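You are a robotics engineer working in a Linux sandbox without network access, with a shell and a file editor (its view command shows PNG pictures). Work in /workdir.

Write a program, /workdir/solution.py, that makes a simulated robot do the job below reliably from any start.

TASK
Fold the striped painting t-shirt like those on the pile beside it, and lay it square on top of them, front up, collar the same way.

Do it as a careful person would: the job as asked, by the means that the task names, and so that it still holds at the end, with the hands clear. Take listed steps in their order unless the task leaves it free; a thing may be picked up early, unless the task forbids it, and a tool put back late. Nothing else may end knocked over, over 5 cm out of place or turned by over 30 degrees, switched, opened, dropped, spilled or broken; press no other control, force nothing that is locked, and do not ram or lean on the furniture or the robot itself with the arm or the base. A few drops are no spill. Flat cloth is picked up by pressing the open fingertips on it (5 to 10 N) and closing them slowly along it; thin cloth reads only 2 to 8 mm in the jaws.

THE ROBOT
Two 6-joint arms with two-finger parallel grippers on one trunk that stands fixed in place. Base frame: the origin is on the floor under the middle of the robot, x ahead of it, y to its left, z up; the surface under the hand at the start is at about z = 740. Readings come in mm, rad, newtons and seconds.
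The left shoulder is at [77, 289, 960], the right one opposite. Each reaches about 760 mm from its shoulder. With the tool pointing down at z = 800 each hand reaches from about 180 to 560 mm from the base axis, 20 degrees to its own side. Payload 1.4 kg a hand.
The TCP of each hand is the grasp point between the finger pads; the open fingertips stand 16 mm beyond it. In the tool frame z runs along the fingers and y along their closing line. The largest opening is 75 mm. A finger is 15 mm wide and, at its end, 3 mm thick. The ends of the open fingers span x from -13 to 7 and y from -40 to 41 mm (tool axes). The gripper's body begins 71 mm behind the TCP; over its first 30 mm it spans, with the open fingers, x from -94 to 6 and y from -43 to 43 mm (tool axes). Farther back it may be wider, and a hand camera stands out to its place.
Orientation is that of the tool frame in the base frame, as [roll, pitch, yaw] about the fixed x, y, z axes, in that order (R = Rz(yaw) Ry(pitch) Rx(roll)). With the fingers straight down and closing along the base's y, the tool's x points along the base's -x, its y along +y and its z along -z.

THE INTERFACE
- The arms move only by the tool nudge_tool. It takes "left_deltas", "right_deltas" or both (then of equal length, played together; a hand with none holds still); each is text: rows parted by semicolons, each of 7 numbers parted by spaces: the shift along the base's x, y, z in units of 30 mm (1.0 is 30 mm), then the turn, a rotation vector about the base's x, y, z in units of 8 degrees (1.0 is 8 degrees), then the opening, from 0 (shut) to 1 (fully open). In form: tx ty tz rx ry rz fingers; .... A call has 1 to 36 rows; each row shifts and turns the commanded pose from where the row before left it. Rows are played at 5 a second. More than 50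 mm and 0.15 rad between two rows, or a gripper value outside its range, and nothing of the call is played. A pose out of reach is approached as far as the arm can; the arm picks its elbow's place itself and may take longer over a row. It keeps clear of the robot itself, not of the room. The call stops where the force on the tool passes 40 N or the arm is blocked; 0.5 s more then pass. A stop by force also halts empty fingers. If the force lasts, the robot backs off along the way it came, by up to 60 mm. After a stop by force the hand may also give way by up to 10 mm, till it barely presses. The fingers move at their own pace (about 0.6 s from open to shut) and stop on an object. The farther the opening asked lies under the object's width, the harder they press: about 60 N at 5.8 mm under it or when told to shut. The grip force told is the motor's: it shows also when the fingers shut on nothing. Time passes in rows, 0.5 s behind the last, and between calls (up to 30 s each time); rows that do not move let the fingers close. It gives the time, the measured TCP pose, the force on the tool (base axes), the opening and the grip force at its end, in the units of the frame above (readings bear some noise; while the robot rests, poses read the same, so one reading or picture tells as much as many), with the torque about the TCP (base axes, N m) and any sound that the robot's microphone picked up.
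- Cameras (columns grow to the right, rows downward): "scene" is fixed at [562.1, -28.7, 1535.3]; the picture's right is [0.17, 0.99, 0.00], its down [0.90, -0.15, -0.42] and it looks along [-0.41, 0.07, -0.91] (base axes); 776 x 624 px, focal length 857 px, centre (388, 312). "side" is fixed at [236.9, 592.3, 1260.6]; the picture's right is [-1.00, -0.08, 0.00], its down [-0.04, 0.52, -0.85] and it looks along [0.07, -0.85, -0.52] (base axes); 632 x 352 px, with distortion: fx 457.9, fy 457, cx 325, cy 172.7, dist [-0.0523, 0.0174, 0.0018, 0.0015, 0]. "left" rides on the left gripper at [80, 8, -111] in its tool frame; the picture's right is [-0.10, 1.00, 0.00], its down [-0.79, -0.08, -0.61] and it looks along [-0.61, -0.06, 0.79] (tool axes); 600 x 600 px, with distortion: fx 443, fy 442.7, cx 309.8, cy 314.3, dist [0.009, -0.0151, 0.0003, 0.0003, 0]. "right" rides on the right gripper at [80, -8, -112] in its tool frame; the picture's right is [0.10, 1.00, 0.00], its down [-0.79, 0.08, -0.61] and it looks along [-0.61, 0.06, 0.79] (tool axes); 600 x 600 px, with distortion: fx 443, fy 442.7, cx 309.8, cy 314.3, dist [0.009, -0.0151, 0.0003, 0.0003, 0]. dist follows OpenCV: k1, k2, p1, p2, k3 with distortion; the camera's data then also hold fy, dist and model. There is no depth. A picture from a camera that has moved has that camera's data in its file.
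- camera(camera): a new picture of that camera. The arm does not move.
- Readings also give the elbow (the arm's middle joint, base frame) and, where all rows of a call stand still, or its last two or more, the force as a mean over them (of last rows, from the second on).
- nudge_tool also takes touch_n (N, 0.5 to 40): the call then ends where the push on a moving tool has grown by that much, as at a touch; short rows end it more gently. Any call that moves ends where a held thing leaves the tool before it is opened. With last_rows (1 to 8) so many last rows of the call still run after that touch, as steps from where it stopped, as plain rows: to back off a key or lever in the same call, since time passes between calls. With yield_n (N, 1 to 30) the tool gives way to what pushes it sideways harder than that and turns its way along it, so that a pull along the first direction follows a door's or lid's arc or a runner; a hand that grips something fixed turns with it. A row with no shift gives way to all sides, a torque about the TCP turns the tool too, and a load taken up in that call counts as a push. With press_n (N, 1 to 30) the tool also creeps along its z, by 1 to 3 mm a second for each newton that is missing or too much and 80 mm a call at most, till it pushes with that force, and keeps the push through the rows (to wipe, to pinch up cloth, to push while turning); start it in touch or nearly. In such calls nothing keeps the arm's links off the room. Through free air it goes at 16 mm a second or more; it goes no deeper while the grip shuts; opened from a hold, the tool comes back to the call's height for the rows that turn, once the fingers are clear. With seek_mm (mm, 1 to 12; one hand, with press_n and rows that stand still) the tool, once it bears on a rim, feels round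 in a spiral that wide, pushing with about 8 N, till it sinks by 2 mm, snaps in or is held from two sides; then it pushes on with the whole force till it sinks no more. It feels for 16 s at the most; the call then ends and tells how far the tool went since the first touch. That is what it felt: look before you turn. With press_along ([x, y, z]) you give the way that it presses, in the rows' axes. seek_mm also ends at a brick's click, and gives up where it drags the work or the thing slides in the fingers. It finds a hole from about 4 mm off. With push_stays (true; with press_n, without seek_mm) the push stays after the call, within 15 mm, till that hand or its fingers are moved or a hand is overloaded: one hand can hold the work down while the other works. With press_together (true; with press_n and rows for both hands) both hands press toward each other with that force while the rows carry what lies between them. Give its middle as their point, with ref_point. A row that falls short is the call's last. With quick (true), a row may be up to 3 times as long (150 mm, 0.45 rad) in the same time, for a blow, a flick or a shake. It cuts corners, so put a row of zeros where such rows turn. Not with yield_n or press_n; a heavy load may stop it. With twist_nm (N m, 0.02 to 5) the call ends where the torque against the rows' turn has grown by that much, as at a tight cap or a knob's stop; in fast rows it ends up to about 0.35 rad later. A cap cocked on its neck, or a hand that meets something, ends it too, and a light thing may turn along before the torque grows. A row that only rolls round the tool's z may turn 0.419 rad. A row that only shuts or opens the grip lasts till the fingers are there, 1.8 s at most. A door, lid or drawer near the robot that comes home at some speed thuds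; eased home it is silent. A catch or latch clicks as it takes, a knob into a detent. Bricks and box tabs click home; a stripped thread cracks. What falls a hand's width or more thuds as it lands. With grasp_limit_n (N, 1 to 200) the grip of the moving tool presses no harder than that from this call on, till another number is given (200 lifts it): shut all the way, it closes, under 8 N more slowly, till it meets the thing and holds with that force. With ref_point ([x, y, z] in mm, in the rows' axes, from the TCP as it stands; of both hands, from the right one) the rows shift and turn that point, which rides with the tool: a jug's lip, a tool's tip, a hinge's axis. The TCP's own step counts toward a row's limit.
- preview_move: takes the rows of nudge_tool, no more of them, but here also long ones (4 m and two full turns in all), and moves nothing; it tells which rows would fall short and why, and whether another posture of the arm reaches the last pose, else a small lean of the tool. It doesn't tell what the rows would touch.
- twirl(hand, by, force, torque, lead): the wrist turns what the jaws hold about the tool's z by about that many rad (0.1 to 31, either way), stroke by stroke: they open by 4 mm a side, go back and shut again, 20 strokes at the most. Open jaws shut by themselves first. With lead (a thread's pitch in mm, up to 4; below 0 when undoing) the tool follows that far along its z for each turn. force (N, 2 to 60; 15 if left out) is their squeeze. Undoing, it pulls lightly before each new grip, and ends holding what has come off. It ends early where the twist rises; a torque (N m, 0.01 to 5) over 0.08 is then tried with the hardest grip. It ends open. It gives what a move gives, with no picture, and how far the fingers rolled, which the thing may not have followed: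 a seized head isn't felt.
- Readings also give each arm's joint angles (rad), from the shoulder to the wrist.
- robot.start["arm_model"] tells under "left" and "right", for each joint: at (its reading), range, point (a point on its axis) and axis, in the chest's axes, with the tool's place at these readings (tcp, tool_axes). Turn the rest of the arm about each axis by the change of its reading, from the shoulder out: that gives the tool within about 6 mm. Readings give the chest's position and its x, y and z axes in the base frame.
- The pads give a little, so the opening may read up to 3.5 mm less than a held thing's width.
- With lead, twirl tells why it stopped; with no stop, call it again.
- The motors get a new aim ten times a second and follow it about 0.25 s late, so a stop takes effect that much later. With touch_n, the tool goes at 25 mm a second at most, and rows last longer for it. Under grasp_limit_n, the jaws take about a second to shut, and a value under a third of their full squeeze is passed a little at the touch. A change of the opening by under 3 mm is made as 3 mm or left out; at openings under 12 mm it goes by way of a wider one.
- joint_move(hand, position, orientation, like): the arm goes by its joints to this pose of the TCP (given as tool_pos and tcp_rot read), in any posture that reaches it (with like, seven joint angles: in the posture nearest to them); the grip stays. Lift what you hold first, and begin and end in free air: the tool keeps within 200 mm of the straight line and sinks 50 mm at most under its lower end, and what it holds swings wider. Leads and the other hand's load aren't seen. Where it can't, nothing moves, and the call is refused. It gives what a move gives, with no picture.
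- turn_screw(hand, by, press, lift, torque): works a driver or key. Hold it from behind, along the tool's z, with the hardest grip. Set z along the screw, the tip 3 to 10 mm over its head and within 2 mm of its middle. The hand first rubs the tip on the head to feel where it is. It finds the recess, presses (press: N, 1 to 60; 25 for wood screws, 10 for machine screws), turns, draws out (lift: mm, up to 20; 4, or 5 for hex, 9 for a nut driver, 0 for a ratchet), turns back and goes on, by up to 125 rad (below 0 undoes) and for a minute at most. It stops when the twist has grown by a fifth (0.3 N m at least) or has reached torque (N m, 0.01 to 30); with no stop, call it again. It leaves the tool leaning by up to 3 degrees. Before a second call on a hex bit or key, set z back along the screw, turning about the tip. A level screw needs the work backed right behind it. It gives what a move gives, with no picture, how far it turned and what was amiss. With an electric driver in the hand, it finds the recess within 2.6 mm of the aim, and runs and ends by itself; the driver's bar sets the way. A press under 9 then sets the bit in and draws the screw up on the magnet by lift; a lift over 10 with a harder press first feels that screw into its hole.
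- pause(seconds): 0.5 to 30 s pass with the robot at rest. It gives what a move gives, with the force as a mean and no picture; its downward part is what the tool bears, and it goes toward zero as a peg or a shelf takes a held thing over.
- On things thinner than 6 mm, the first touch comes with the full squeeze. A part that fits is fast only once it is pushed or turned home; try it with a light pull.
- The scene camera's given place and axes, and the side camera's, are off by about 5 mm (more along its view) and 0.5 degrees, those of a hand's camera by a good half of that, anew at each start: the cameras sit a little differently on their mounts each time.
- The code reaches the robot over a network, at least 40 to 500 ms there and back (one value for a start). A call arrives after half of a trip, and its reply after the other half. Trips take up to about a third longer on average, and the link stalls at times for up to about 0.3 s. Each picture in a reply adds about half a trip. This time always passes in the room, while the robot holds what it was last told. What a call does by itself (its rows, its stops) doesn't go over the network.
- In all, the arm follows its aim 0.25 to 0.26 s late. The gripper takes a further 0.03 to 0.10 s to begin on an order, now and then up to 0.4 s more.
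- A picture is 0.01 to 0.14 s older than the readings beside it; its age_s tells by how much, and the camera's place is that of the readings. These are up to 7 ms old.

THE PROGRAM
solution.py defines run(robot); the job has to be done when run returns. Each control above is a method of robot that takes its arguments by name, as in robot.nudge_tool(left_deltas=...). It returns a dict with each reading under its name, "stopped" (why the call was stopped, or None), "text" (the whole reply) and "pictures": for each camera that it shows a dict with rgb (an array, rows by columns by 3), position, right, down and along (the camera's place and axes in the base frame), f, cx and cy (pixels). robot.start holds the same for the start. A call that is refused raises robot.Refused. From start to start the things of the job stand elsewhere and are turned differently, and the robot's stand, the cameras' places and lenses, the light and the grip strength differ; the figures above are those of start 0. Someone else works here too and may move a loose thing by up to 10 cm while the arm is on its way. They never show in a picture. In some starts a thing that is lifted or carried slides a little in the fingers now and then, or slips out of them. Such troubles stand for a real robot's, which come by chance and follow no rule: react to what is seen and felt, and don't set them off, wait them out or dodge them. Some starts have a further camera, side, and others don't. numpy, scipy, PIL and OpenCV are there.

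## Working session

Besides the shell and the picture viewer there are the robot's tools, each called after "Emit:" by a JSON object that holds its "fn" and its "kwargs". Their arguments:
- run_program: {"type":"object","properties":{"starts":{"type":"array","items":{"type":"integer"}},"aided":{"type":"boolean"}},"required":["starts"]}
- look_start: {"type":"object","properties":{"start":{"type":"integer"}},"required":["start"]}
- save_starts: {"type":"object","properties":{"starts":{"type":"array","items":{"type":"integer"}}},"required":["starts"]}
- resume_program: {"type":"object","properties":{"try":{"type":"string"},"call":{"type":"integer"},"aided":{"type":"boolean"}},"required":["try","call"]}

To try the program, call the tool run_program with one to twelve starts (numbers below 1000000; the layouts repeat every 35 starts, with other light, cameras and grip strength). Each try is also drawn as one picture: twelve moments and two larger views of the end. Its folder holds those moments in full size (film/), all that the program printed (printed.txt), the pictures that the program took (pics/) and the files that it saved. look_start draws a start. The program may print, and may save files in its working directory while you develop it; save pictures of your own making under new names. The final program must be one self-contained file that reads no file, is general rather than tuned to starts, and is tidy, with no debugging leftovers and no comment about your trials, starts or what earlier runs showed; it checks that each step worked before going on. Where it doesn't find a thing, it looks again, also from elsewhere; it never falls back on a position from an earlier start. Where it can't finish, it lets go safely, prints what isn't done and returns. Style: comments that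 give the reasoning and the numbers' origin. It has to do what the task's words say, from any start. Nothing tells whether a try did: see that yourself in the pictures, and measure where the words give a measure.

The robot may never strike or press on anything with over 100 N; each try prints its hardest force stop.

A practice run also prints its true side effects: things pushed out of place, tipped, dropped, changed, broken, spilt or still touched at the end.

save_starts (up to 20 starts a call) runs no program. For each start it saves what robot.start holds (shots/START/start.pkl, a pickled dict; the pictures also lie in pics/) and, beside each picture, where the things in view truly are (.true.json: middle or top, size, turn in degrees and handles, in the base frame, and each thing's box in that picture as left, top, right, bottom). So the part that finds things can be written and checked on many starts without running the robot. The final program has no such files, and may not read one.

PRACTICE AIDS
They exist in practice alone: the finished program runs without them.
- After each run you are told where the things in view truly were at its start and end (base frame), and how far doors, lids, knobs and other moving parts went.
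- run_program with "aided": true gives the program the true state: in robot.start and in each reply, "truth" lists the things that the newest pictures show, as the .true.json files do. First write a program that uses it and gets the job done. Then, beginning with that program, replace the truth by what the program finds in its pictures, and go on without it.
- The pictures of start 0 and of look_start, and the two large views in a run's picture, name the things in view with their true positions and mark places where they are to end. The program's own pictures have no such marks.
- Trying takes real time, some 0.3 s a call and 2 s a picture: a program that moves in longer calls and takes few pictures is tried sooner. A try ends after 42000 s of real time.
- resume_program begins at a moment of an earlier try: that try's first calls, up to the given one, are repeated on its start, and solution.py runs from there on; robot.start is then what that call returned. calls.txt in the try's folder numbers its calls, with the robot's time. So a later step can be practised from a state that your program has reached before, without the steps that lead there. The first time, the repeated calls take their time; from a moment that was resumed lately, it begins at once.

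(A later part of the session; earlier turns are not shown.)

```bash
cd /workdir; cat dev/f6.py
```

```text
DRY = globals().get('DRY', False)                                                       #DEV
NTOP, TRUTH = [0], {}                                                                   #DEV
def note(reply):                                                                        #DEV
    for t in reply.get('truth') or []:                                                  #DEV
        if isinstance(t, dict): TRUTH[t['name'] + ('' if 'corners' in t else ' up' if t['centre'][2] > 760 else ' low')] = t   #DEV
    return reply                                                                        #DEV
def truth(tag):                                                                         #DEV
    for n, t in sorted(TRUTH.items()):                                                  #DEV
        if 'shirt' in n: log('    TRUTH', tag, n[-4:], *[np.array(t[k]).ravel().round() for k in ('centre', 'yaw', 'tilt', 'own_corners', 'neck', 'top_z') if k in t])   #DEV
    TRUTH.clear()                                                                       #DEV
def pics(arms, *cs):                                                                    #DEV
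    for c in cs:                                                                        #DEV
        try: note(arms.robot.camera(camera=c))                                          #DEV
        except arms.robot.Refused: pass                                                 #DEV
def savetop(arms, views, z, name, region=None):                                         #DEV
    W = np.array([v.from_above(cv2.erode(np.float32(v.marks != 0), disc(3)) + .002, arms.errors, z) for v in views])   #DEV
    W = W / np.array([1 + (np.linalg.norm(GRID - v.camera(arms.errors)[0][:2], axis=2) / 200) ** 6 for v in views])   #DEV
    im = (np.array([v.from_above(v.rgb, arms.errors, z) for v in views]) * W[..., None]).sum(0) / (W.sum(0)[..., None] + 1e-12)   #DEV
    im = cv2.resize(np.uint8(np.clip(im, 0, 255)), None, fx=2, fy=2, interpolation=cv2.INTER_CUBIC)   #DEV
    if region is not None: cv2.drawContours(im, [2 * c for c in cv2.findContours(region, 0, 1)[0]], -1, (0, 255, 0), 1)   #DEV
    NTOP[0] += 1; cv2.imwrite('top%02d_%s.png' % (NTOP[0], name), im[::-1, ::-1, ::-1])   #DEV
    pickle.dump((arms.errors, [(v.hand, v.tcp, v.axes) for v in views]), open('top%02d.pkl' % NTOP[0], 'wb'))   #DEV
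FAKE = {}                                                                               #DEV
# --------------------------------------------------------------------------------------
# Looking
# --------------------------------------------------------------------------------------

def pair(middle, z, angle, span):
    """Places for both hands, the left one on the side that the angle points to."""
    return at(middle + np.outer([0.5, -0.5], span * heading(angle)), z)


def snap(arms, hands=(LEFT, RIGHT)):
    """A new view from each of these hands."""
    pictures = [arms.robot.camera(camera=HANDS[k])["pictures"][HANDS[k]] for k in hands]
    return [View(k, picture, *arms.measured(), arms.widths()[k])
            for k, picture in zip(hands, pictures)]


def look(arms, middle, angle, span, gaps):
    """Views from both sides of a place, from 260 mm up. The fingers hide a part of each,
    and another part with another gap."""
    views = []
    for gap in gaps:
        arms.move(aim(pair(middle, 1000, angle + 90, span), np.add([-90, 90], angle), 0, 0, gap, 0), tag='look')
        views += snap(arms)
    return views


def look_down(arms, places):
    """Views from the right hand alone, the only one that reaches over the pile."""
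    arms.move(aim([360, 240, 1000], -45, 0, 0, hand=LEFT), tag='aside')
    views = []
    for x, y in places:
        arms.move(aim([min(x, 400), y, 1045], 90, -20, 0, OPEN, hand=RIGHT), tag='see pile')
        views += snap(arms, [RIGHT])
    return views


def find_shirt(arms):
    """The flat shirt's pose, and the views that show it. Its outline also calibrates the
    hands, so it is seen in postures like those of the work."""
    for middle in ([410, 30], [410, 130], [380, -80]):
        views = look(arms, middle, 0, 410, [OPEN])
        pose = search(table_map(views, arms.errors, TABLE + 2), SHIRT, range(-180, 180, 6))
        arms.move(aim([[540, 210, 880], [350, 60, 900]], [-45, 30], [15, 20], 0), tag='cal')
        views += snap(arms)
        arms.move(aim([[400, 190, 950], [400, -130, 950]], [-20, 20], 0, 0),
                  aim([[390, 10, 900], [520, -130, 880]], [-45, 45], [25, 15], 0), tag='cal')
        views += snap(arms)
        if DRY: return TRUE.copy(), views                                               #DEV
        pose, errors = fit_shirt(views, *fit_shirt(views, pose, arms.errors))
        seen, alike = agreement(table_map(views, errors, TABLE + 2), filled(placed(SHIRT, pose)))
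        log('    SHIRT', pose, 'agree %.2f %.2f' % (seen, alike), np.degrees(errors[:, :6]).ravel()); truth('shirt')   #DEV
        if seen > 0.5 and alike > 0.88:
            arms.errors = errors
            savetop(arms, views, TABLE + 2, 'cal', filled(placed(SHIRT, pose)))          #DEV
            return pose, views
    raise Trouble("no shirt lies flat on the table")


def find_pile(arms, shirt, expected=None, z=PILE_RIM):
    """The pile as (x, y, angle of its collar, length, width). Shirt is the region of the
    map to leave out. It is looked for where it is expected, then ever farther round."""
    tours = [[(370, -300), (370, -470)], [(300, -570), (400, -390), (400, -180)]]
    size = np.array([228.0, 188.0]) if expected is None else expected[3:]
    if expected is not None:
        tours.insert(0, expected[:2] + [(20, 0), (20, -70)])
    views = []
    for tour in tours:
        views += look_down(arms, tour)
        if DRY: return FAKE['pile'].copy()                                              #DEV
        marks = table_map(views, arms.errors, z) * (1 - cv2.dilate(shirt, disc(9)))
        pose = search(marks, FOLDED * size, range(0, 180, 6))
        # The outline is nearly the same all four ways round, but the collar's end is plain.
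        ways = pose[2] + np.arange(4) * 90
        end = [(68, -55), (90, -55), (90, 55), (68, 55)]
        blue = np.array([striped(views, arms.errors, z, placed(end, np.r_[pose[:2], way]))
                         for way in ways])
        way = (ways[(blue - np.roll(blue, 2)).argmin()] + 180) % 360 - 180
        pose = search(marks, FOLDED * size, way + np.arange(-12, 13, 4))
        pile = fit_pile(views, arms.errors, np.r_[pose, size], z)
        region = filled(placed(FOLDED * pile[3:], pile))
        seen, alike = agreement(marks, region)
        log('    PILE', pile, 'meant', expected, 'agree %.2f %.2f stripes' % (seen, alike), (blue * 1000).round()); truth('pile'); savetop(arms, views, z + 10, 'pile', region)   #DEV
        if seen > 0.55 and alike > 0.75:
            return pile if expected is None else np.r_[pile[:3], size]
    raise Trouble("the pile is not to be seen on the right")


def survey(arms, frame, pile):
    """The shape of the partly folded shirt, which was laid down at the frame."""
    for shift in ([0, 0], [-30, -70], [-30, 70]):
        views = look(arms, placed((-135, 145), frame) + shift, frame[2], 470, [0, OPEN])
        marks = table_map(views, arms.errors, TABLE + 7)
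        marks[filled(placed(FOLDED * (pile[3:] + 24), pile)) > 0] = -1
        region = cloth_region(marks, placed((-70, 170), frame))
        if DRY: region = filled(placed(np.array(FAKE['shape'], float), frame))           #DEV
        seen, _ = agreement(marks, region)
        pics(arms, 'scene', 'side'); savetop(arms, views, TABLE + 10, 'shape', region); log('    seen %.2f area %.0f' % (seen, region.sum() * CELL ** 2)); truth('shape')   #DEV
        if DRY: seen = 1                                                                 #DEV
        # Even as a strip it covers more than 400 by 150 mm, and it keeps its length of 450.
        if seen > 0.9 and region.sum() * CELL ** 2 > 400 * 150:
            shape = Shape(region, frame[2])
            s = shape; log('    SHAPE angle %.1f' % s.angle, 'ends', s.ends, 'corners', s.corners(0).ravel(), s.corners(1).ravel(), 'widths', s.widths())   #DEV
            if abs(np.ptp(shape.ends) - 445) < 45:
                return shape
    raise Trouble("the shirt does not lie as it should")


# --------------------------------------------------------------------------------------
# Handling cloth
# --------------------------------------------------------------------------------------

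def pinch(arms, spots, angles, gap, force, via, check, shift=0, least=1.5):
    """Both hands press on the cloth at the spots and close, moving by the shift as they do.
    Check gets the views from just above and returns the spots, corrected. A grip thinner
    than least has too few layers, and is tried again, wider and harder."""
    shift = shift + np.zeros((2, 2))
    stages = ((spots, TABLE + 36, 0), (spots, TABLE, force), (spots + shift, TABLE, force))
    states = np.array([aim(at(xy, z), *angles, gap, -push * UP)[0] for xy, z, push in stages])
    angles = arms.ease(states, tied=False)[1, :, ANGLES]
    log('    pinch', spots.ravel(), angles.ravel())                                      #DEV
    # A pitched finger stands on an edge of its end, and a pressing arm draws in a little.
    lean = np.sin(np.radians(angles[:, 1]))
    z = TABLE + 1 + np.maximum(7 * lean, -16 * lean)
    lead = (5 - 14 * np.maximum(lean, 0))[:, None] * unit(spots - BASES[:, :2])
    arms.move(via, aim(at(spots + lead, z + 36), *angles.T, gap), tag='hover')
    spots = check(snap(arms))
    hands, ends = np.array([LEFT, RIGHT]), spots + shift
    for more in (0, 2, 4):
        xy, low = (spots + lead)[hands], z[hands]
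        again = [aim(at(xy, low + 2), push=0, hand=hands, rows=2),
                 aim(at(xy, low + 12), gap=gap + 3 * more, hand=hands, rows=3)] if more else []
        # The push is asked for only after a slow touch: a fast one peaks at over 40 N.
        arms.move(*again, aim(at(xy, low + 12), *angles[hands].T, hand=hands),
                  aim(at(xy, low), push=-UP, hand=hands, rows=3),
                  aim(push=-(force + more) * UP, hand=hands, rows=4), aim(),
                  aim(at((ends + lead)[hands], low), gap=0, hand=hands, rows=6), aim(), tag='pinch')
        pics(arms, 'left', 'right'); log('    GRIP', arms.widths(), 'lag', (spots + shift - arms.pose()[0][:, :2]).ravel())   #DEV
        # Friction may have held a hand back from where it was to close.
        ends = ends + 1.3 * np.clip(spots + shift - arms.pose()[0][:, :2], -15, 15)
        hands = np.flatnonzero(arms.widths() < least)
        if not len(hands):
            break
    if arms.widths().min() < 1:
        raise Trouble("the fingers got no hold of the shirt")
    arms.holding = True
    return spots + shift


def pinch_edge(arms, shape, near, inward, angles, force, via, depth=12):
    """A grip on the very edge, which leaves no curl: one finger stands on the table 10 mm
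    outside it and sweeps it against the other, which stays on the cloth."""
    inward = inward + np.zeros((2, 2))
    spots = np.array([shape.edge(*line) for line in zip(near, inward)]) + depth * inward
    log('    edge moved', ((spots - near) * inward).sum(1) - depth)                       #DEV

    def check(views):
        log('    HOVER agree %.2f %.2f' % agreement(table_map(views, arms.errors, TABLE + 5), shape.region))   #DEV
        if DRY: return spots                                                             #DEV
        if agreement(table_map(views, arms.errors, TABLE + 5), shape.region)[1] < 0.75:
            raise Trouble("the shirt has been moved")
        return spots

    return pinch(arms, spots, angles, 44, force, via, check, shift=18 * inward)


def release(arms, sweep=(0, 0)):
    """Open a little, so that the fingers miss the table, slip off the cloth and rise."""
    arms.holding = False
    pics(arms, 'scene', 'left', 'right')                                                 #DEV
    tips = arms.state[:, XYZ] + at(sweep, 0)
    arms.move(aim(gap=28), aim(tips, step=14), aim(tips + 70 * UP), tag='release')


def let_go(arms):
    """From anywhere: set down what is held, open, and rise clear of the things. Whatever
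    stops one of these moves, the others are still tried."""
    tips = arms.state[:, XYZ] + 8 * UP
    if arms.holding:
        tips[:, 2] = np.minimum(tips[:, 2], PILE_TOP + 40)
    arms.holding = False
    lifted = at(tips, np.maximum(tips[:, 2] + 60, 880))
    for goal in (aim(tips, push=0, step=25, rows=2), aim(gap=40, rows=2), aim(lifted, step=25)):
        with contextlib.suppress(Trouble, arms.robot.Refused):
            arms.move(goal, tag='let go')


def slide_shirt(arms, pose, shift, inner):
    """Draw the flat shirt along under the open fingers, held as near the hem as the table
    allows. Friction holds the soft arms back by a twentieth of the way."""
    lines = [placed([(a, side) for a in range(28, 300, 4)], pose) for side in (135, -135)]
    spots = np.array([line[np.argmax(line[:, 0] + shift[0] > inner)] for line in lines])
    ends, low = spots + 1.05 * shift, TABLE + 7
    log('    SLIDE', shift, spots.ravel())                                               #DEV
    arms.move(aim(at(spots + [40, 0], 860), [-10, 10], -20, 0, 50), aim(at(spots, low + 20)),
              aim(at(spots, low), push=-5 * UP, rows=3), aim(), aim(at(ends, low), step=10), aim(),
              aim(at(ends, low + 20), push=0, rows=3), aim(at(ends + [70, 0], 880)), tag='slide')
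    if DRY: TRUE[:2] += shift                                                            #DEV


def lay_down(length, drag):
    """(way, height) of the hands that lay a hanging cloth flat. It hangs as a chain whose
    pull is the friction (0.5) of the part that lies, and is dragged a little to stay taut."""
    part = np.array([0.06, 0.15, 0.26, 0.38, 0.5, 0.66])
    pull, hanging = 0.5 * part * length, (1 - part) * length
    way = part * length + pull * np.arcsinh(hanging / pull) + drag * np.minimum(1, 2 * part)
    return zip(way, np.hypot(hanging, pull) - pull)


# --------------------------------------------------------------------------------------
# Moving the pile
# --------------------------------------------------------------------------------------

TURN_Y = -205.0       # the pile is turned here, as far right as the left hand reaches it
# The fingertips push on the lower shirt, which bears the rest: at half its height, and
# 11 mm inside its outline, since the rounded edge gives no hold.
PILE_FOOT, PILE_INSET = TABLE + 11, 11.0


def push_pile(arms, pile, goal):
    """The right hand pushes the pile sideways with both fingers, whose tips lead."""
    way = np.sign(goal[1] - pile[1])

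    def spot(pose, room, z, **more):
        tip = placed((3, -way * (pile[4] / 2 - PILE_INSET + 7 + room)), pose)
        return aim(at(tip, z), pose[2] - 90 * way, hand=RIGHT, **more)

    arms.move(spot(pile, 45, 900, pitch=0, roll=0, gap=OPEN), spot(pile, 40, 810, pitch=-15),
< truncated lines 251-295 >
... is laid: (x, y) at the collar, and angle
        self.strip = None     # the shirt's shape with both sides folded in
        self.inner = None     # the least x at which fingers press on the table

    def attempt(self, step, tries=3):
        for left in range(tries)[::-1]:
            try:
                return step()
            except (Trouble, self.arms.robot.Refused) as trouble:
                log('TROUBLE', step.__name__, trouble); pics(self.arms, 'scene', 'side', 'left', 'right')   #DEV
                let_go(self.arms)
                if not left:
                    raise

    def grips(self, pose):
        """Two points of the right fold line, near the hem and near the shoulder."""
        return placed([(30, -self.pile[4] / 2), (385, 7 - self.pile[4] / 2)], pose)

    def place_shirt(self):
        """Find both things, and slide the shirt till the hands reach its right fold line."""
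        for _ in range(3):
            pose, views = find_shirt(self.arms)
            self.pile = find_pile(self.arms, filled(placed(SHIRT, pose)), self.pile)
            pile = placed(FOLDED * self.pile[3:], self.pile)
            if self.frame is None:
                # The table is taken to end 45 mm short of the nearest thing on it. The
                # near sleeve will reach 300 mm from the fold.
                edge = min(placed(SHIRT, pose)[:, 0].min(), pile[:, 0].min()) - 45
                self.inner = max(218, edge + 20)
                self.frame = np.array([max(540, edge + 318), 0, -13])
            shifts = np.moveaxis(np.mgrid[-140:141:4, -140:141:4], 0, -1).reshape(-1, 2)
            near, far = (grip + shifts for grip in self.grips(pose))
            room = placed(SHIRT, pose)[:, 1].min() + shifts[:, 1] - pile[:, 1].max()
            # The left wrist must stay short of the right arm's plane, where that elbow is.
            beyond = dot(near - BASES[RIGHT, :2], heading(angle_of(far - BASES[RIGHT, :2]) + 90).T)
            lack = np.maximum([np.hypot(*(far - BASES[RIGHT, :2]).T) - 570, 3 * (80 - beyond[:, 0]),
                               -160 - near[:, 1], 5 * (self.inner - near[:, 0]), 5 * (15 - room)], 0)
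            # Cloth follows well toward the hem; sideways it is more apt to ruck.
            shift = shifts[((lack ** 2).sum(0) + shifts ** 2 @ [0.02, 0.4]).argmin()]
            log('    PLACE', shift, 'lack', lack[:, (shifts == shift).all(1)].ravel())   #DEV
            if np.hypot(*shift) < 28:
                return pose, views
            slide_shirt(self.arms, pose, shift, self.inner)
        raise Trouble("the shirt stays out of reach")

    def fold_first_side(self):
        """Lift the shirt by its right fold line, turn it a quarter, and lay it down away
        from the robot. It then lies face down, collar to the right, that side folded in."""
        arms = self.arms
        pose, views = self.place_shirt()

        def check(close_views):
            if DRY: return self.grips(pose)                                              #DEV
            found, errors = fit_shirt(views + close_views, pose, arms.errors)
            marks = table_map(close_views, errors, TABLE + 2)
            log('    HOVER', found, 'agree %.2f %.2f' % agreement(marks, filled(placed(SHIRT, found))))   #DEV
            if agreement(marks, filled(placed(SHIRT, found)))[1] < 0.85:
                raise Trouble("the shirt has been moved")
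            arms.errors = errors
            return self.grips(found)

        # Front and back together read 3 mm; with the front alone the shirt would shear.
        spots, yaw = self.grips(pose), pose[2] + np.array([-12, 10])
        via = aim(at(spots + [[30, 70], [0, -50]], 850), yaw, 0, 0, 46)
        middle = pinch(arms, spots, (yaw, 0, 0), 46, 9, via, check, least=2.4).mean(0)
        span, first_yaw = np.hypot(*(spots[0] - spots[1])) + 2, arms.state[:, 3]

        def hold(middle, z, turned=1, pitch=0, **more):
            angle = (pose[2] + 180) * (1 - turned) + (self.frame[2] + 90) * turned
            last_yaw = np.array([-100, -73] if turned == 1 and z < 900 else [-80, -45])
            return aim(pair(middle, z, angle, span), first_yaw * (1 - turned) + last_yaw * turned,
                       pitch, 16 * (z > 1000), push=0, step=38, **more)

        def short_of_fold(way):
            return placed((-way, span / 2), self.frame)

        # The body hangs 240 mm from the grips, the sleeve 340 mm. Lifted clear, the sleeve
        # swings to the near side and touches down first.
        body = HALF_SHIRT[0][1] + self.pile[4] / 2 - 19
        arms.move(hold(middle, 785, 0, None, rows=2), hold(middle + [0, 50], 850, 0.2),
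                  hold((middle + [380, 90]) / 2, 910, 0.42),
                  hold(short_of_fold(150) - [20, 90], 970, 0.68), hold(short_of_fold(302), 1085),
                  hold(short_of_fold(327), 1092), aim(), hold(short_of_fold(290), TABLE + body + 12),
                  *[hold(short_of_fold(290 - way), TABLE + z) for way, z in lay_down(body, 285 - body)],
                  hold(short_of_fold(0), TABLE + 22), tag='R1')
        release(arms)
        FAKE['shape'] = [(23, 386), (23, -40), (-120, -62), (-315, 47), (-262, 140), (-229, 125), (-229, 386)]   #DEV

    def fold_second_side(self):
        """Fold the near side over by its hem corner and its cuff, to the pile's width."""
        arms = self.arms
        shape = survey(arms, self.frame, self.pile)
        (near, end), (far, _) = shape.corners(1)
        outermost = shape.points @ [-1, -0.25]
        cuff = shape.points[outermost > outermost.max() - 3].mean(0)
        edges = np.array([(near, end - 13), cuff])
        flaps = np.array([far, shape.sides(cuff[1])[1]]) - edges[:, 0] - self.pile[4] + VAR['flap']
        edges, yaw = edges @ shape.axes, shape.angle + np.array([-90, 90])
        log('    edges', edges.ravel(), 'flaps', flaps)                                   #DEV
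        via = aim(at(edges + 30 * shape.across, 860), yaw, 0, 0, 44)
        grips = pinch_edge(arms, shape, edges, shape.across, (yaw, 0, 0), 7, via)
        # An edge travels twice its flap; the grips are 34 mm in, before and after.
        ways = np.maximum(2 * flaps - 68, 10)
        arch = ((0.03, 0.13), (0.25, 0.31), (0.5, 0.36), (0.78, 0.23), (1, 0))
        arms.move(*[aim(at(grips + np.outer(part * ways, shape.across),
                           TABLE + np.array([14, 18]) + rise * ways), push=0, step=25)
                    for part, rise in arch], tag='S3')
        release(arms)
        FAKE['shape'] = [(23, 386), (23, -40), (-69, -64), (-161, -40), (-161, 386)]     #DEV
        self.strip = survey(arms, self.frame, self.pile)
        if self.strip.widths().max() > self.pile[4] + 40:
            raise Trouble("the second side does not stay folded")

    def bring_pile(self, strip):
        """Set the pile in line with the strip, collar to collar and 26 mm from it."""
        arms = self.arms
        middle = strip.sides(strip.ends.mean()).mean()
        goal = np.r_[[middle, strip.ends[0] - 26 - self.pile[3] / 2] @ strip.axes,
                     strip.angle + 90, self.pile[3:]]
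        for left in range(6)[::-1]:
            pile = self.pile = find_pile(arms, strip.region, self.pile)
            if self.home is None:
                self.home = pile
            off = abs(np.r_[strip.axes @ (pile - goal)[:2], pile[2] - goal[2]])
            log('    OFF', strip.axes @ (pile - goal)[:2], pile[2] - goal[2])             #DEV
            if (off < np.multiply([10, 14, 3], 1 if left > 1 else 1.8)).all():
                return
            if pile[1] < TURN_Y - 35:
                self.pile = np.r_[pile[0], TURN_Y, pile[2:]]
                push_pile(arms, pile, self.pile)
            else:
                self.pile = goal
                clear = goal - np.r_[36 * strip.along, 0, 0, 0]    # room for its corners to swing
                carry_pile(arms, [pile, clear, goal] if off[2] > 15 else [pile, goal])
        raise Trouble("the pile could not be set in line with the shirt")

    def fold_onto_pile(self):
        """Drag the strip by its shoulders till the hem lies on the pile's collar end, then
        bring the shoulders back over it. That makes the last fold in place, front up."""
        arms = self.arms
        strip, self.strip = self.strip or survey(arms, self.frame, self.pile), None
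        self.bring_pile(strip)
        pile = self.pile
        corners = strip.corners(0)
        corners[:, 1] = corners[:, 1].mean()
        corners, yaw = corners @ strip.axes, np.array([-45, 42])
        angles = (strip.angle + yaw, [20, 8], VAR['roll'])
        via = aim(at(corners + [[-30, 110], [0, 0]], 880), *angles, 44)
        grips = pinch_edge(arms, strip, corners, heading(strip.angle + yaw + 90).T, angles, 8, via, VAR['depth'])
        middle, span = grips.mean(0), np.hypot(*(grips[0] - grips[1])) + VAR['wider']
        aside = middle @ strip.across - strip.sides(strip.ends.mean()).mean()
        # How far the hem trails the hands, by the chain of lay_down.
        length, lift = strip.ends[1] - middle @ strip.along, VAR['lift']
        hanging = np.arange(50, length - 5)
        pull = 0.6 * (length - hanging)
        trail = np.interp(lift, np.hypot(hanging, pull) - pull,
                          length - hanging + pull * np.arcsinh(hanging / pull)) + VAR['trail']
        log('    S4 length %.0f span %.0f aside %.0f trail %.0f' % (length, span, aside, trail))   #DEV

        # Both sides must be equally taut, or the hem swings aside by 2.4 mm for each mm.
        skew = -np.diff(arms.pose()[0][:, :2] @ strip.along)[0] + VAR['skew']
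        log('    skew %.1f' % skew)                                                       #DEV

        def hold(middle, z, slope, angle, yaw, pitch, roll=0, step=30, **more):
            """The cloth leaves the hands at the slope: 0 is to the left, 90 is down."""
            run, drop = skew * heading(slope)
            tips = pair(middle, z, angle + 180, span)
            tips += np.outer([0.5, -0.5], at(run * heading(angle + 90), -drop))
            return aim(tips, np.add(angle, yaw), pitch, roll, push=0, step=step, **more)

        def over(way, z, slope, *angles, **more):
            """Over the pile, this far in from its collar end."""
            return hold(placed((pile[3] / 2 - way, -aside), pile), PILE_TOP + z, slope,
                        pile[2] - 90, *angles, **more)

        arms.move(hold(middle, 785, 30, strip.angle, yaw, None, rows=2),
                  hold(middle - 4 * strip.along, 900, 50, strip.angle, yaw, [30, 12]),
                  hold(middle - 15 * strip.along, 990, 60, strip.angle, yaw, [35, 15]),
                  over(60, lift, 60, yaw, [45, 15]),
                  over(22 + trail, lift, 60, yaw, [55, 15], step=22), tag='drag')
        pics(arms, 'scene', 'side', 'right'); truth('drag')                              #DEV
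        end, last_yaw = VAR['end'], [-10, 40]
        arms.move(over(240, 200, 90, yaw, [50, 15]),
                  over(end + 140, 175, 105, [-35, 42], [40, 15], -10),
                  over(end + 60, 100, 140, last_yaw, [25, 12], -30),
                  over(end, 38, 170, last_yaw, [20, 12], -30, step=22), tag='S4')
        # Swept forward, the fingers lay the collar flat instead of leaving it standing.
        release(arms, 35 * heading(pile[2]))

    def check_stack(self):
        """The most that the shirt stands out over the pile's edges."""
        arms, pile = self.arms, self.pile
        views = look_down(arms, pile[:2] + [(20, 70), (20, -20), (20, -100)])
        if DRY: return 0                                                                 #DEV
        region = cloth_region(table_map(views, arms.errors, PILE_TOP + 18), pile[:2])
        points = (GRID[region > 0] - pile[:2]) @ np.array([heading(pile[2]), heading(pile[2] + 90)]).T
        pics(arms, 'scene', 'side'); truth('done')                                       #DEV
        log('    RESULT', points.min(0) + pile[3:] / 2, points.max(0) - pile[3:] / 2); savetop(arms, views, PILE_TOP + 20, 'done', filled(placed(FOLDED * pile[3:], pile)))   #DEV
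        return (abs(points) - pile[3:] / 2).max()

    def return_pile(self):
        """Turn the pile back and push it to where it stood."""
        arms, home = self.arms, self.home
        for left in range(5)[::-1]:
            pile = self.pile = find_pile(arms, np.zeros(GRID.shape[:2], np.uint8), self.pile, PILE_TOP)
            off = abs(pile - home)
            if left and pile[1] > TURN_Y - 35 and (off[0] > 20 or off[2] > 10):
                # The push that follows drifts outward by about a centimetre.
                self.pile = np.r_[home[0] - 8, TURN_Y, home[2:]]
                carry_pile(arms, [pile, self.pile])
            elif left and off[1] > 20:
                self.pile = np.r_[pile[0], home[1:]]
                push_pile(arms, pile, self.pile)
            elif np.hypot(*off[:2]) < 40 and off[2] < 20:
                return
        raise Trouble("the pile is not back in its place")


def run(robot):
    k = ST.index(SID) if SID in ST else SID % 12                                         #DEV
    VAR.update({n: v[k // d % len(v)] for n, (d, v) in VARIANTS.items()}); log('VARIANT', VAR)   #DEV
    if DRY: FAKE['pile'] = np.array([*PILE0[:2], 1, 227, 187.])                          #DEV
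    camera = robot.camera; robot.camera = lambda **k: note(camera(**k))                  #DEV
    job = Job(robot)
    try:
        job.attempt(job.fold_first_side)
        job.attempt(job.fold_second_side)
        job.attempt(job.fold_onto_pile)
        if job.check_stack() > 25:
            print("Not done: the shirt does not lie square on the pile.")
    except (Trouble, robot.Refused) as trouble:
        log('FAILED', trouble)                                                           #DEV
        print("Not done: the shirt is not folded on the pile, as %s." % trouble)
    try:
        if job.home is not None:
            job.attempt(job.return_pile, tries=2)
    except (Trouble, robot.Refused) as trouble:
        log('FAILED', trouble)                                                           #DEV
        print("Not done: the pile is not put back, as %s." % trouble)
    if job.home is not None:                                                             #DEV
        job.check_stack(); h = job.home                                                  #DEV
        job.arms.move(aim([h[0], h[1] - 130, 850], 90, 25, 0, hand=RIGHT), tag='sideview'); pics(job.arms, 'right')   #DEV
VAR = {}                                                                                #DEV
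ST = [190, 195, 199, 180, 207, 193, 196, 206, 209, 184, 205, 188]                       #DEV
VARIANTS = dict(roll=(1, (6, 8)), depth=(2, (7, 11)), lift=(1, (255,)), squeeze=(1, (3, 4, 4)), skew=(4, (-2, -6, -4)), wider=(1, (10,)), trail=(1, (32,)), end=(1, (48,)), flap=(1, ([4, 6],)))   #DEV
```

```bash
cd /workdir; sed -n 245,300p dev/f6.py; cat dev/a3.py
```

```text
    def spot(pose, room, z, **more):
        tip = placed((3, -way * (pile[4] / 2 - PILE_INSET + 7 + room)), pose)
        return aim(at(tip, z), pose[2] - 90 * way, hand=RIGHT, **more)

    arms.move(spot(pile, 45, 900, pitch=0, roll=0, gap=OPEN), spot(pile, 40, 810, pitch=-15),
              spot(pile, 40, PILE_FOOT + 1, rows=3), spot(goal, 0, PILE_FOOT + 1, step=20), aim(rows=2),
              spot(goal, 35, PILE_FOOT + 2, step=20), spot(goal, 45, 880), tag='push')
    FAKE['pile'] = np.array(goal)                                                        #DEV


def carry_pile(arms, poses):
    """Both hands clamp the pile by its sides and slide it through the poses. The left wrist
    cannot turn the upright side of its fingers to the pile. Their other sides slope by 30
    degrees, so that hand leans further than that, for its tips to lead."""
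    def sides(pose, room, z, squeeze=0, **more):
        left, right = pose[4] / 2 - PILE_INSET + room + np.array([3, 7])
        push = np.outer([-squeeze, squeeze], at(heading(pose[2] + 90), 0))
        # Under this load the left hand rides up a little and the right one sags.
        return aim(at(placed([(0, left), (0, -right)], pose), z + np.array([-3, 2])),
                   pose[2] - np.array([172, 90]), [0, -12], [40, 0], [0, OPEN], push, **more)

    first, last = poses[0], poses[-1]
    between = [a + (b - a) * part for a, b in zip(poses, poses[1:])
               for part in np.linspace(0, 1, 2 + int(abs(b - a)[2] / 6))[1:]]
    F = VAR['squeeze']                                                                   #DEV
    arms.move(sides(first, 52, 900), sides(first, 38, 810), sides(first, 38, PILE_FOOT, rows=3),
              sides(first, 0, PILE_FOOT, step=10), sides(first, 0, PILE_FOOT, F, rows=3), aim(), tag='clamp')
    pics(arms, 'scene', 'side'); truth('clamped')                                        #DEV
    arms.move(*[sides(pose, 0, PILE_FOOT, F, step=14) for pose in between], aim(), tag='turn')
    # The pile's friction holds the soft arms back; the readings tell by how much.
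    lag = at(arms.state[:, XYZ] - arms.pose()[0], 0)
    arms.move(aim(arms.state[:, XYZ] + lag, rows=2), aim(), tag='lag')
    pics(arms, 'scene', 'side'); truth('turned')                                         #DEV
    arms.move(sides(last, 0, PILE_FOOT, rows=3), sides(last, 34, PILE_FOOT, step=12),
              sides(last, 42, 810), sides(last, 52, 890), tag='unclamp')
    FAKE['pile'] = np.array(last)                                                        #DEV


# --------------------------------------------------------------------------------------
# The job
# --------------------------------------------------------------------------------------

class Job:
    """The steps in their order. Each looks for itself, so that it can be tried again."""

    def __init__(self, robot):
        self.arms = Arms(robot)
        self.pile = None      # where the pile was last seen
        self.home = None      # where it stood before it was moved
        self.frame = None     # where the first fold is laid: (x, y) at the collar, and angle
        self.strip = None     # the shirt's shape with both sides folded in
        self.inner = None     # the least x at which fingers press on the table

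    def attempt(self, step, tries=3):
        for left in range(tries)[::-1]:
import contextlib
import re

import cv2
import numpy as np
from scipy.linalg import block_diag
from scipy.spatial.transform import Rotation
import os, time, pickle                                                                 #DEV
np.set_printoptions(suppress=True, precision=1, linewidth=200)                          #DEV
SID = int(os.getcwd().split('start')[-1].split('_')[0]) if 'start' in os.getcwd() else -1   #DEV
def log(*a):                                                                            #DEV
    with open('log.txt', 'a') as f: print(*a, file=f)                                   #DEV

# Units: mm, degrees and newtons. Whatever comes in pairs is in the order left, right.
HANDS = ("left", "right")
LEFT, RIGHT, BOTH = 0, 1, slice(None)
TABLE = 740.0       # height of the table top, from the robot's description
TIP = 16.0          # the fingertips stand this far beyond the TCP
OPEN = 75.0         # largest opening of the jaws
UP = np.array([0.0, 0.0, 1.0])


class Trouble(Exception):
    """A step did not work out; the message says what is wrong."""


def heading(angle):
    """Level unit vector at this angle from the base's x axis."""
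    return np.array([np.cos(np.radians(angle)), np.sin(np.radians(angle))])


def angle_of(vector):
    return np.degrees(np.arctan2(vector[..., 1], vector[..., 0]))


def at(xy, z):
    """Level points lifted to the height z."""
    xy = np.asarray(xy, float)[..., :2]
    return np.concatenate([xy, np.broadcast_to(z, xy.shape[:-1])[..., None]], -1)


def dot(a, b):
    return (a * b).sum(-1, keepdims=True)


def unit(vector):
    return vector / np.sqrt(dot(vector, vector))


def spin(vector):
    """Rotation matrices for an array of rotation vectors (rad)."""
    matrices = Rotation.from_rotvec(np.reshape(vector, (-1, 3))).as_matrix()
    return matrices.reshape(np.shape(vector) + (3,))


# --------------------------------------------------------------------------------------
# A model of the arms, to choose hand orientations that reach and that keep clear
# --------------------------------------------------------------------------------------

# The state of a hand is a row of ten numbers: the fingertips' place, three angles, the gap
# of the jaws and the force that it exerts. With yaw, pitch and roll at 0 the fingers point
# down and close along y. Pitch swings them forward, roll then swings them to the left.
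XYZ, ANGLES, GAP, PUSH = slice(0, 3), slice(3, 6), 6, slice(7, 10)
FINGERS_DOWN = np.diag([-1.0, 1.0, -1.0])

# Link lengths and joint ranges are those of robot.start["arm_model"].
BASES = np.array([[60.0, 300.0, 960.0], [60.0, -300.0, 960.0]])
UPPER_ARM, FOREARM = 264.0, 252.2
STIFFNESS = np.array([75, 70, 70, 20, 20, 10.0])  # N m/rad, measured by pressing on the table

# Balls (x, y, z, radius; tool axes) round the fingers, the gripper's body and its camera.
TOOL_BALLS = np.array([
    [-3, 0, 8, 22], [-15, 0, -25, 30], [-10, 28, -50, 22], [-10, -28, -50, 22],
    [-12, 22, -85, 24], [-12, -22, -85, 24], [-76, 22, -85, 24], [-76, -22, -85, 24],
    [-44, 0, -125, 34], [35, 0, -125, 10], [86, 0, -118, 24]], float)
RADII = np.r_[TOOL_BALLS[:, 3], 38, 36, 44, 38, 36, 40, 56, 47, 42]   # then up the arm
STAND_FRONT, STAND_TOP = 155.0, 850.0    # edge of the platform that carries the arms


def tool_axes(angles):
    """Rotation matrices of the tool for an array of (yaw, pitch, roll)."""
    yaw, pitch, roll = np.reshape(angles, (-1, 3)).T
    turned = Rotation.from_euler("yxz", np.c_[-pitch, roll, yaw], degrees=True).as_matrix()
    return (turned @ FINGERS_DOWN).reshape(np.shape(angles) + (3,))


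def posture(tcp, axes):
    """Inverse kinematics of both arms: a point on each joint's axis, those axes, and how
    far the joints stay inside their ranges (rad)."""
    x, z = axes[..., 0], axes[..., 2]
    wrist = tcp - 166 * z - 44 * x
    out = unit((wrist - BASES) * [1, 1, 0])
    across = np.cross(UP, out)
    link = unit(z - dot(z, across) * across)
    wrist_axis = np.cross(link, across)
    shoulder, fore = BASES + 20 * out, wrist - 74 * link

    def tilt(vector):
        return np.arctan2(dot(vector, out), vector[..., 2:])

    span = np.sqrt(dot(fore - shoulder, fore - shoulder))
    cosine = (UPPER_ARM ** 2 + span ** 2 - FOREARM ** 2) / (2 * UPPER_ARM * span)
    q2 = tilt(fore - shoulder) - np.arccos(np.clip(cosine, -1, 1))
    elbow = shoulder + UPPER_ARM * (np.sin(q2) * out + np.cos(q2) * UP)
    q3 = (tilt(fore - elbow) - q2 + 1.243) % (2 * np.pi) - 1
    q4 = (tilt(link) - q2 - q3 + np.pi) % (2 * np.pi) - np.pi
    q5 = np.arcsin(dot(z, across))
    q6 = np.arctan2(dot(np.cross(wrist_axis, x), z), -dot(wrist_axis, x))
    slack = np.concatenate([2.0 - q2, q2 + 1.5, 2.85 - q3, 1.54 - abs(q4), 1.5 - abs(q5),
                            2.06 - abs(q6), (505 - span) / 100], -1)
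    points = np.stack([BASES + 0 * out, shoulder, elbow, fore, wrist, wrist], -2)
    return points, np.stack([UP + 0 * out, across, across, across, wrist_axis, z], -2), slack


def levers_of(tcp, axes):
    """The joints' axes, and how far the TCP moves (mm/rad) as each of them turns."""
    points, joint_axes, _ = posture(tcp, axes)
    return joint_axes, np.cross(joint_axes, tcp[..., None, :] - points)


# Each joint stands a little off its reading. The TCP is still read well in front of its own
# shoulder, and the worse the more the posture differs from this one.
HOME_LEVERS = levers_of(np.array([[430.0, 280, 850], [430.0, -280, 850]]),
                        np.array([FINGERS_DOWN] * 2))[1]


class Arms:
    """Plays paths of both hands, given as true fingertip places."""

    def __init__(self, robot):
        self.robot = robot
        self.reading = robot.start
        # What the readings miss, for each hand: six joint offsets (rad), a shift in base
        # axes, and a shift of the camera on its mount. They are found from pictures.
        self.errors = np.zeros((2, 12))
        self.holding = False
        self.resume(self.widths())

    def measured(self):
        """TCPs and tool axes as the motors tell them."""
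        tcp = np.array([self.reading[hand + "_tool_pos"] for hand in HANDS], float)
        angles = [self.reading[hand + "_tcp_rot"] for hand in HANDS]
        return tcp, Rotation.from_euler("xyz", angles).as_matrix()

    def widths(self):
        return np.array([self.reading[hand + "_width"] for hand in HANDS])

    def misreading(self, joint_axes, levers):
        """True less read turn and TCP. Pictures tell little of a plain shift in height."""
        offsets = self.errors[:, :6, None]
        shift = (offsets * (levers - HOME_LEVERS)).sum(-2) + at(self.errors[:, 6:9], 0)
        return (offsets * joint_axes).sum(-2), shift

    def pose(self):
        """True fingertip places and tool axes."""
        tcp, axes = self.measured()
        turn, shift = self.misreading(*levers_of(tcp, axes))
        axes = spin(turn) @ axes
        return tcp + shift + TIP * axes[..., 2], axes

    def resume(self, gaps):
        """Go on from where the hands are, as the robot does at the start and after a stop."""
        self.sent = self.measured()
        tips, axes = self.pose()
        pitch, roll, yaw = Rotation.from_matrix(axes @ FINGERS_DOWN).as_euler("yxz", degrees=True).T
        self.state = np.c_[tips, yaw, -pitch, roll, np.clip(gaps, 0, OPEN), 0 * tips]

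    def command(self, states):
        """The poses to ask for. The joints are springs, so a push is made by
        asking for the pose that they will give way from under just that force."""
        axes = tool_axes(states[..., ANGLES])
        tcp = states[..., XYZ] - TIP * axes[..., 2]
        joint_axes, levers = levers_of(tcp, axes)
        turn, shift = self.misreading(joint_axes, levers)
        tip_levers = levers + np.cross(joint_axes, TIP * axes[..., None, :, 2])
        give = dot(tip_levers / 1000, states[..., None, PUSH]) / STIFFNESS[:, None]
        return (tcp - shift + (give * levers).sum(-2),
                spin((give * joint_axes).sum(-2) - turn) @ axes)

    def clearances(self, states):
        """Room to spare (mm) at the joint limits, the platform, the table and between the arms."""
        tcp, axes = self.command(states)
        points, joint_axes, slack = posture(tcp, axes)
        shoulder, elbow, fore, wrist = (points[..., k, :] for k in (1, 2, 3, 4))
        bulge = np.cross(unit(fore - elbow), joint_axes[..., 1, :])   # the forearm is bowed
        links = [wrist, wrist + 66 * joint_axes[..., 4, :], fore]
        links += [fore + k * ((elbow - fore) / 4 + 15 * bulge) for k in (1, 2, 3)]
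        links += [elbow + k * (shoulder - elbow) / 4 for k in (0, 1, 2)]
        tool = tcp[..., None, :] + TOOL_BALLS[:, :3] @ np.swapaxes(axes, -1, -2)
        balls = np.concatenate([tool, np.stack(links, -2)], -2)
        apart = balls[..., LEFT, :, None, :] - balls[..., RIGHT, None, :, :]
        between = (np.sqrt((apart ** 2).sum(-1)) - RADII[:, None] - RADII).min(-1)
        ahead, above = balls[..., :14, 0] - STAND_FRONT, balls[..., :14, 2] - STAND_TOP
        stand = np.where((ahead > 0) & (above > 0), np.hypot(ahead, above),
                         np.maximum(ahead, above)) - RADII[:14]
        upward = tool_axes(states[..., ANGLES])[..., 2, :]
        table = (states[..., 2:3] - TABLE + upward @ (TOOL_BALLS[4:, :3] - TIP * UP).T
                 - TOOL_BALLS[4:, 3])
        flat = states.shape[:-2] + (-1,)
        return 100 * slack.reshape(flat), stand.reshape(flat), table.reshape(flat), between

    def ease(self, path, tied=True, spare=0):
        """Turn the hands along a path as little and as smoothly as reach and clearance
        allow (Gauss-Newton). Open fingers near the table keep their yaw and roll."""
        count = len(path)
        low = (path[..., 2] < TABLE + 20) & (path[..., GAP] > 0) | (path[..., PUSH] @ UP < 0)
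        weights = np.where(low[..., None], [10.0, 1.0, 400.0], 1.0)
        steps = (np.eye(count) - np.eye(count, k=-1))[0 if tied else 1:]
        stay = np.diag(weights.ravel()) + np.kron(steps.T @ steps, np.eye(6)) * (6 if tied else 1e4)
        probes = np.r_[np.zeros((1, 6)), np.eye(6) / 2].reshape(7, 1, 2, 3)

        def shortfalls(changes, parting):
            trial = np.repeat(path[None], len(changes), 0)
            trial[..., ANGLES] += changes
            rooms = zip(self.clearances(trial), (8, 12 + spare, 14, 16 + spare), (14, 7, 7, parting))
            return np.concatenate([weight * np.maximum(margin - room, 0)
                                   for room, margin, weight in rooms], -1)

        change = np.zeros(count * 6)
        # Reach comes first: the arms are parted only once both have a sensible posture.
        for parting in (0, 0, 0, 0.5, 1, 2) + (4,) * 14:
            lack = shortfalls(change.reshape(count, 2, 3) + probes, parting)
            slope = (2 * (lack[1:] - lack[0])).transpose(1, 0, 2)
            normal = stay + block_diag(*(slope @ slope.transpose(0, 2, 1)))
            step = np.linalg.solve(normal, stay @ change + (slope @ lack[0, ..., None]).ravel())
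            trials = change - np.outer([1, 0.5, 0.2, 0.05], np.clip(step, -15, 15))
            costs = (shortfalls(trials.reshape(-1, count, 2, 3), parting) ** 2).sum((1, 2))
            change = trials[np.argmin(costs + (trials @ stay * trials).sum(1))]
        eased = path.copy()
        eased[..., ANGLES] += change.reshape(count, 2, 3)
        return eased

    def plan(self, goals):
        """States, one for each row, from the present one through the goals."""
        path = [self.state]
        for goal, step, rows in goals:
            way = np.nan_to_num(goal - path[-1])
            rows = max(rows, np.linalg.norm(way[:, XYZ], axis=1).max() / step,
                       np.linalg.norm(way[:, ANGLES], axis=1).max() / 8)
            rows = int(np.ceil(rows))
            path += list(path[-1] + way * np.linspace(1 / rows, 1, rows)[:, None, None])
        return np.array(path[1:])

    def rows_for(self, path, split=True):
        """A path as rows of nudge_tool (row, hand, 7 numbers), and each row's place in it."""
        rows, places = [], []
        tcp, axes = self.sent
        for place, (goal_tcp, goal_axes) in enumerate(zip(*self.command(path))):
            shift = goal_tcp - tcp
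            turn = Rotation.from_matrix(goal_axes @ np.swapaxes(axes, 1, 2)).as_rotvec()
            # A row may be 50 mm and 0.15 rad long; its units are 30 mm and 8 degrees.
            parts = 1 + split * int(max(np.linalg.norm(shift, axis=1).max() / 49.5,
                                        np.linalg.norm(turn, axis=1).max() / 0.148))
            rows += [np.c_[shift / 30 / parts, np.degrees(turn) / 8 / parts,
                           np.clip(path[place, :, GAP] / OPEN, 0, 1)]] * parts
            places += [place] * parts
            tcp, axes = goal_tcp, goal_axes
        return np.array(rows), places

    def objection(self, path):
        """Whether a path would fall short. Where room is tight, the robot's preview decides."""
        _, stand, _, between = self.clearances(path)
        if min(stand.min(), between.min()) > 40:
            return False
        sparse, _ = self.rows_for(path[::-1 - len(path) // 36][::-1], split=False)
        text = self.robot.preview_move(**as_text(sparse))["text"]
        if "fall short" in text: log('   PREVIEW', text[:300])                           #DEV
        return "fall short" in text

    def move(self, *goals, tag=''):
        """Go through the goals. Each time the robot finds the way too tight, beforehand or
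        on the way, the rest is eased again with more room to spare."""
        path, spare = self.plan(goals), 0
        for _ in range(7):
            eased = self.ease(path, spare=spare)
            if spare < 20 and self.objection(eased):
                spare += 11
                continue
            rooms = [r.min(-1) for r in self.clearances(eased)]; self.tag = tag          #DEV
            bad = any(r.min() < m for r, m in zip(rooms, (2, 3, 5, 8)))                  #DEV
            log('!!' if bad else '..', tag, 'slack/stand/table/gap', np.array([r.min() for r in rooms]).round(), 'spare', spare, 'of', len(path), 'end', eased[-1][:, :6].round().ravel())  #DEV
            cut = self.play(eased)
            if cut is None:
                return
            path = eased[min(cut + 1, len(path) - 1):]
            if "would meet" in self.reading["text"]:
                spare += 11
                if spare > 45:
                    break
        raise Trouble("a place is out of reach")

    def play(self, path):
        """Play a path. A row that falls short, or cloth that gives way between closing
        fingers, ends a call without harm: then the place where it ended is returned."""
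        rows, places = self.rows_for(path)
        for first in range(0, len(rows), 36):
            t0 = time.time()                                                             #DEV
            self.reading = self.robot.nudge_tool(**as_text(rows[first:first + 36]))
            r = self.reading; ex = [l for l in r['text'].split('\n') if l and not l.startswith(('time_s', 'left_', 'right_', 'chest', 'left joints', 'right joints', 'stops so', 'truth'))]  #DEV
            log('[%s] rows %d t=%.1f real %.0f' % (self.tag, len(rows[first:first + 36]), r['time_s'], time.time() - t0), 'STOPPED ' + r['stopped'] if r['stopped'] else '', ex or '')   #DEV
            stopped = self.reading["stopped"] or ""
            end = re.search(r"(?:stopped in|out of reach.*?) row (\d+)", stopped + self.reading["text"])
            if stopped or end:
                cut = places[min(first + int(end[1]), len(rows)) - 1] if end else 0
                self.resume(path[cut, :, GAP])
                log('     CUT', cut, 'tips', self.pose()[0].ravel(), 'w', self.widths())   #DEV
                if stopped and "left the tool" not in stopped:
                    raise Trouble("a move was stopped: " + stopped)
                if not stopped and path[cut, :, PUSH].any():      # the push is still asked for
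                    self.sent, self.state = self.command(path[cut]), path[cut]
            else:
                cut = None
            # Jaws that have lost the cloth read 0.0.
            if self.holding and self.widths().min() < 0.4:
                self.resume(0 * self.widths())
                raise Trouble("the shirt slipped out of the fingers")
            if cut is not None:
                return cut
        self.sent, self.state = self.command(path[-1]), path[-1]
        log('     off', (self.pose()[0] - self.state[:, XYZ]).ravel(), 'F', r['left_contact_force'], r['right_contact_force'], 'w', self.widths())   #DEV
        return None


def as_text(rows):
    return {hand + "_deltas": ";".join(" ".join("%.4f" % x for x in row) for row in rows[:, k])
            for k, hand in enumerate(HANDS)}


def aim(tip=None, yaw=None, pitch=None, roll=None, gap=None, push=None, hand=BOTH,
        step=45.0, rows=1):
    """A goal for Arms.move. What is left out stays as it is. Step is the way of one row."""
    goal = np.full((2, 10), np.nan)
    for column, value in zip((XYZ, 3, 4, 5, GAP, PUSH), (tip, yaw, pitch, roll, gap, push)):
        if value is not None:
            goal[hand, column] = value
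    return goal, step, rows
```

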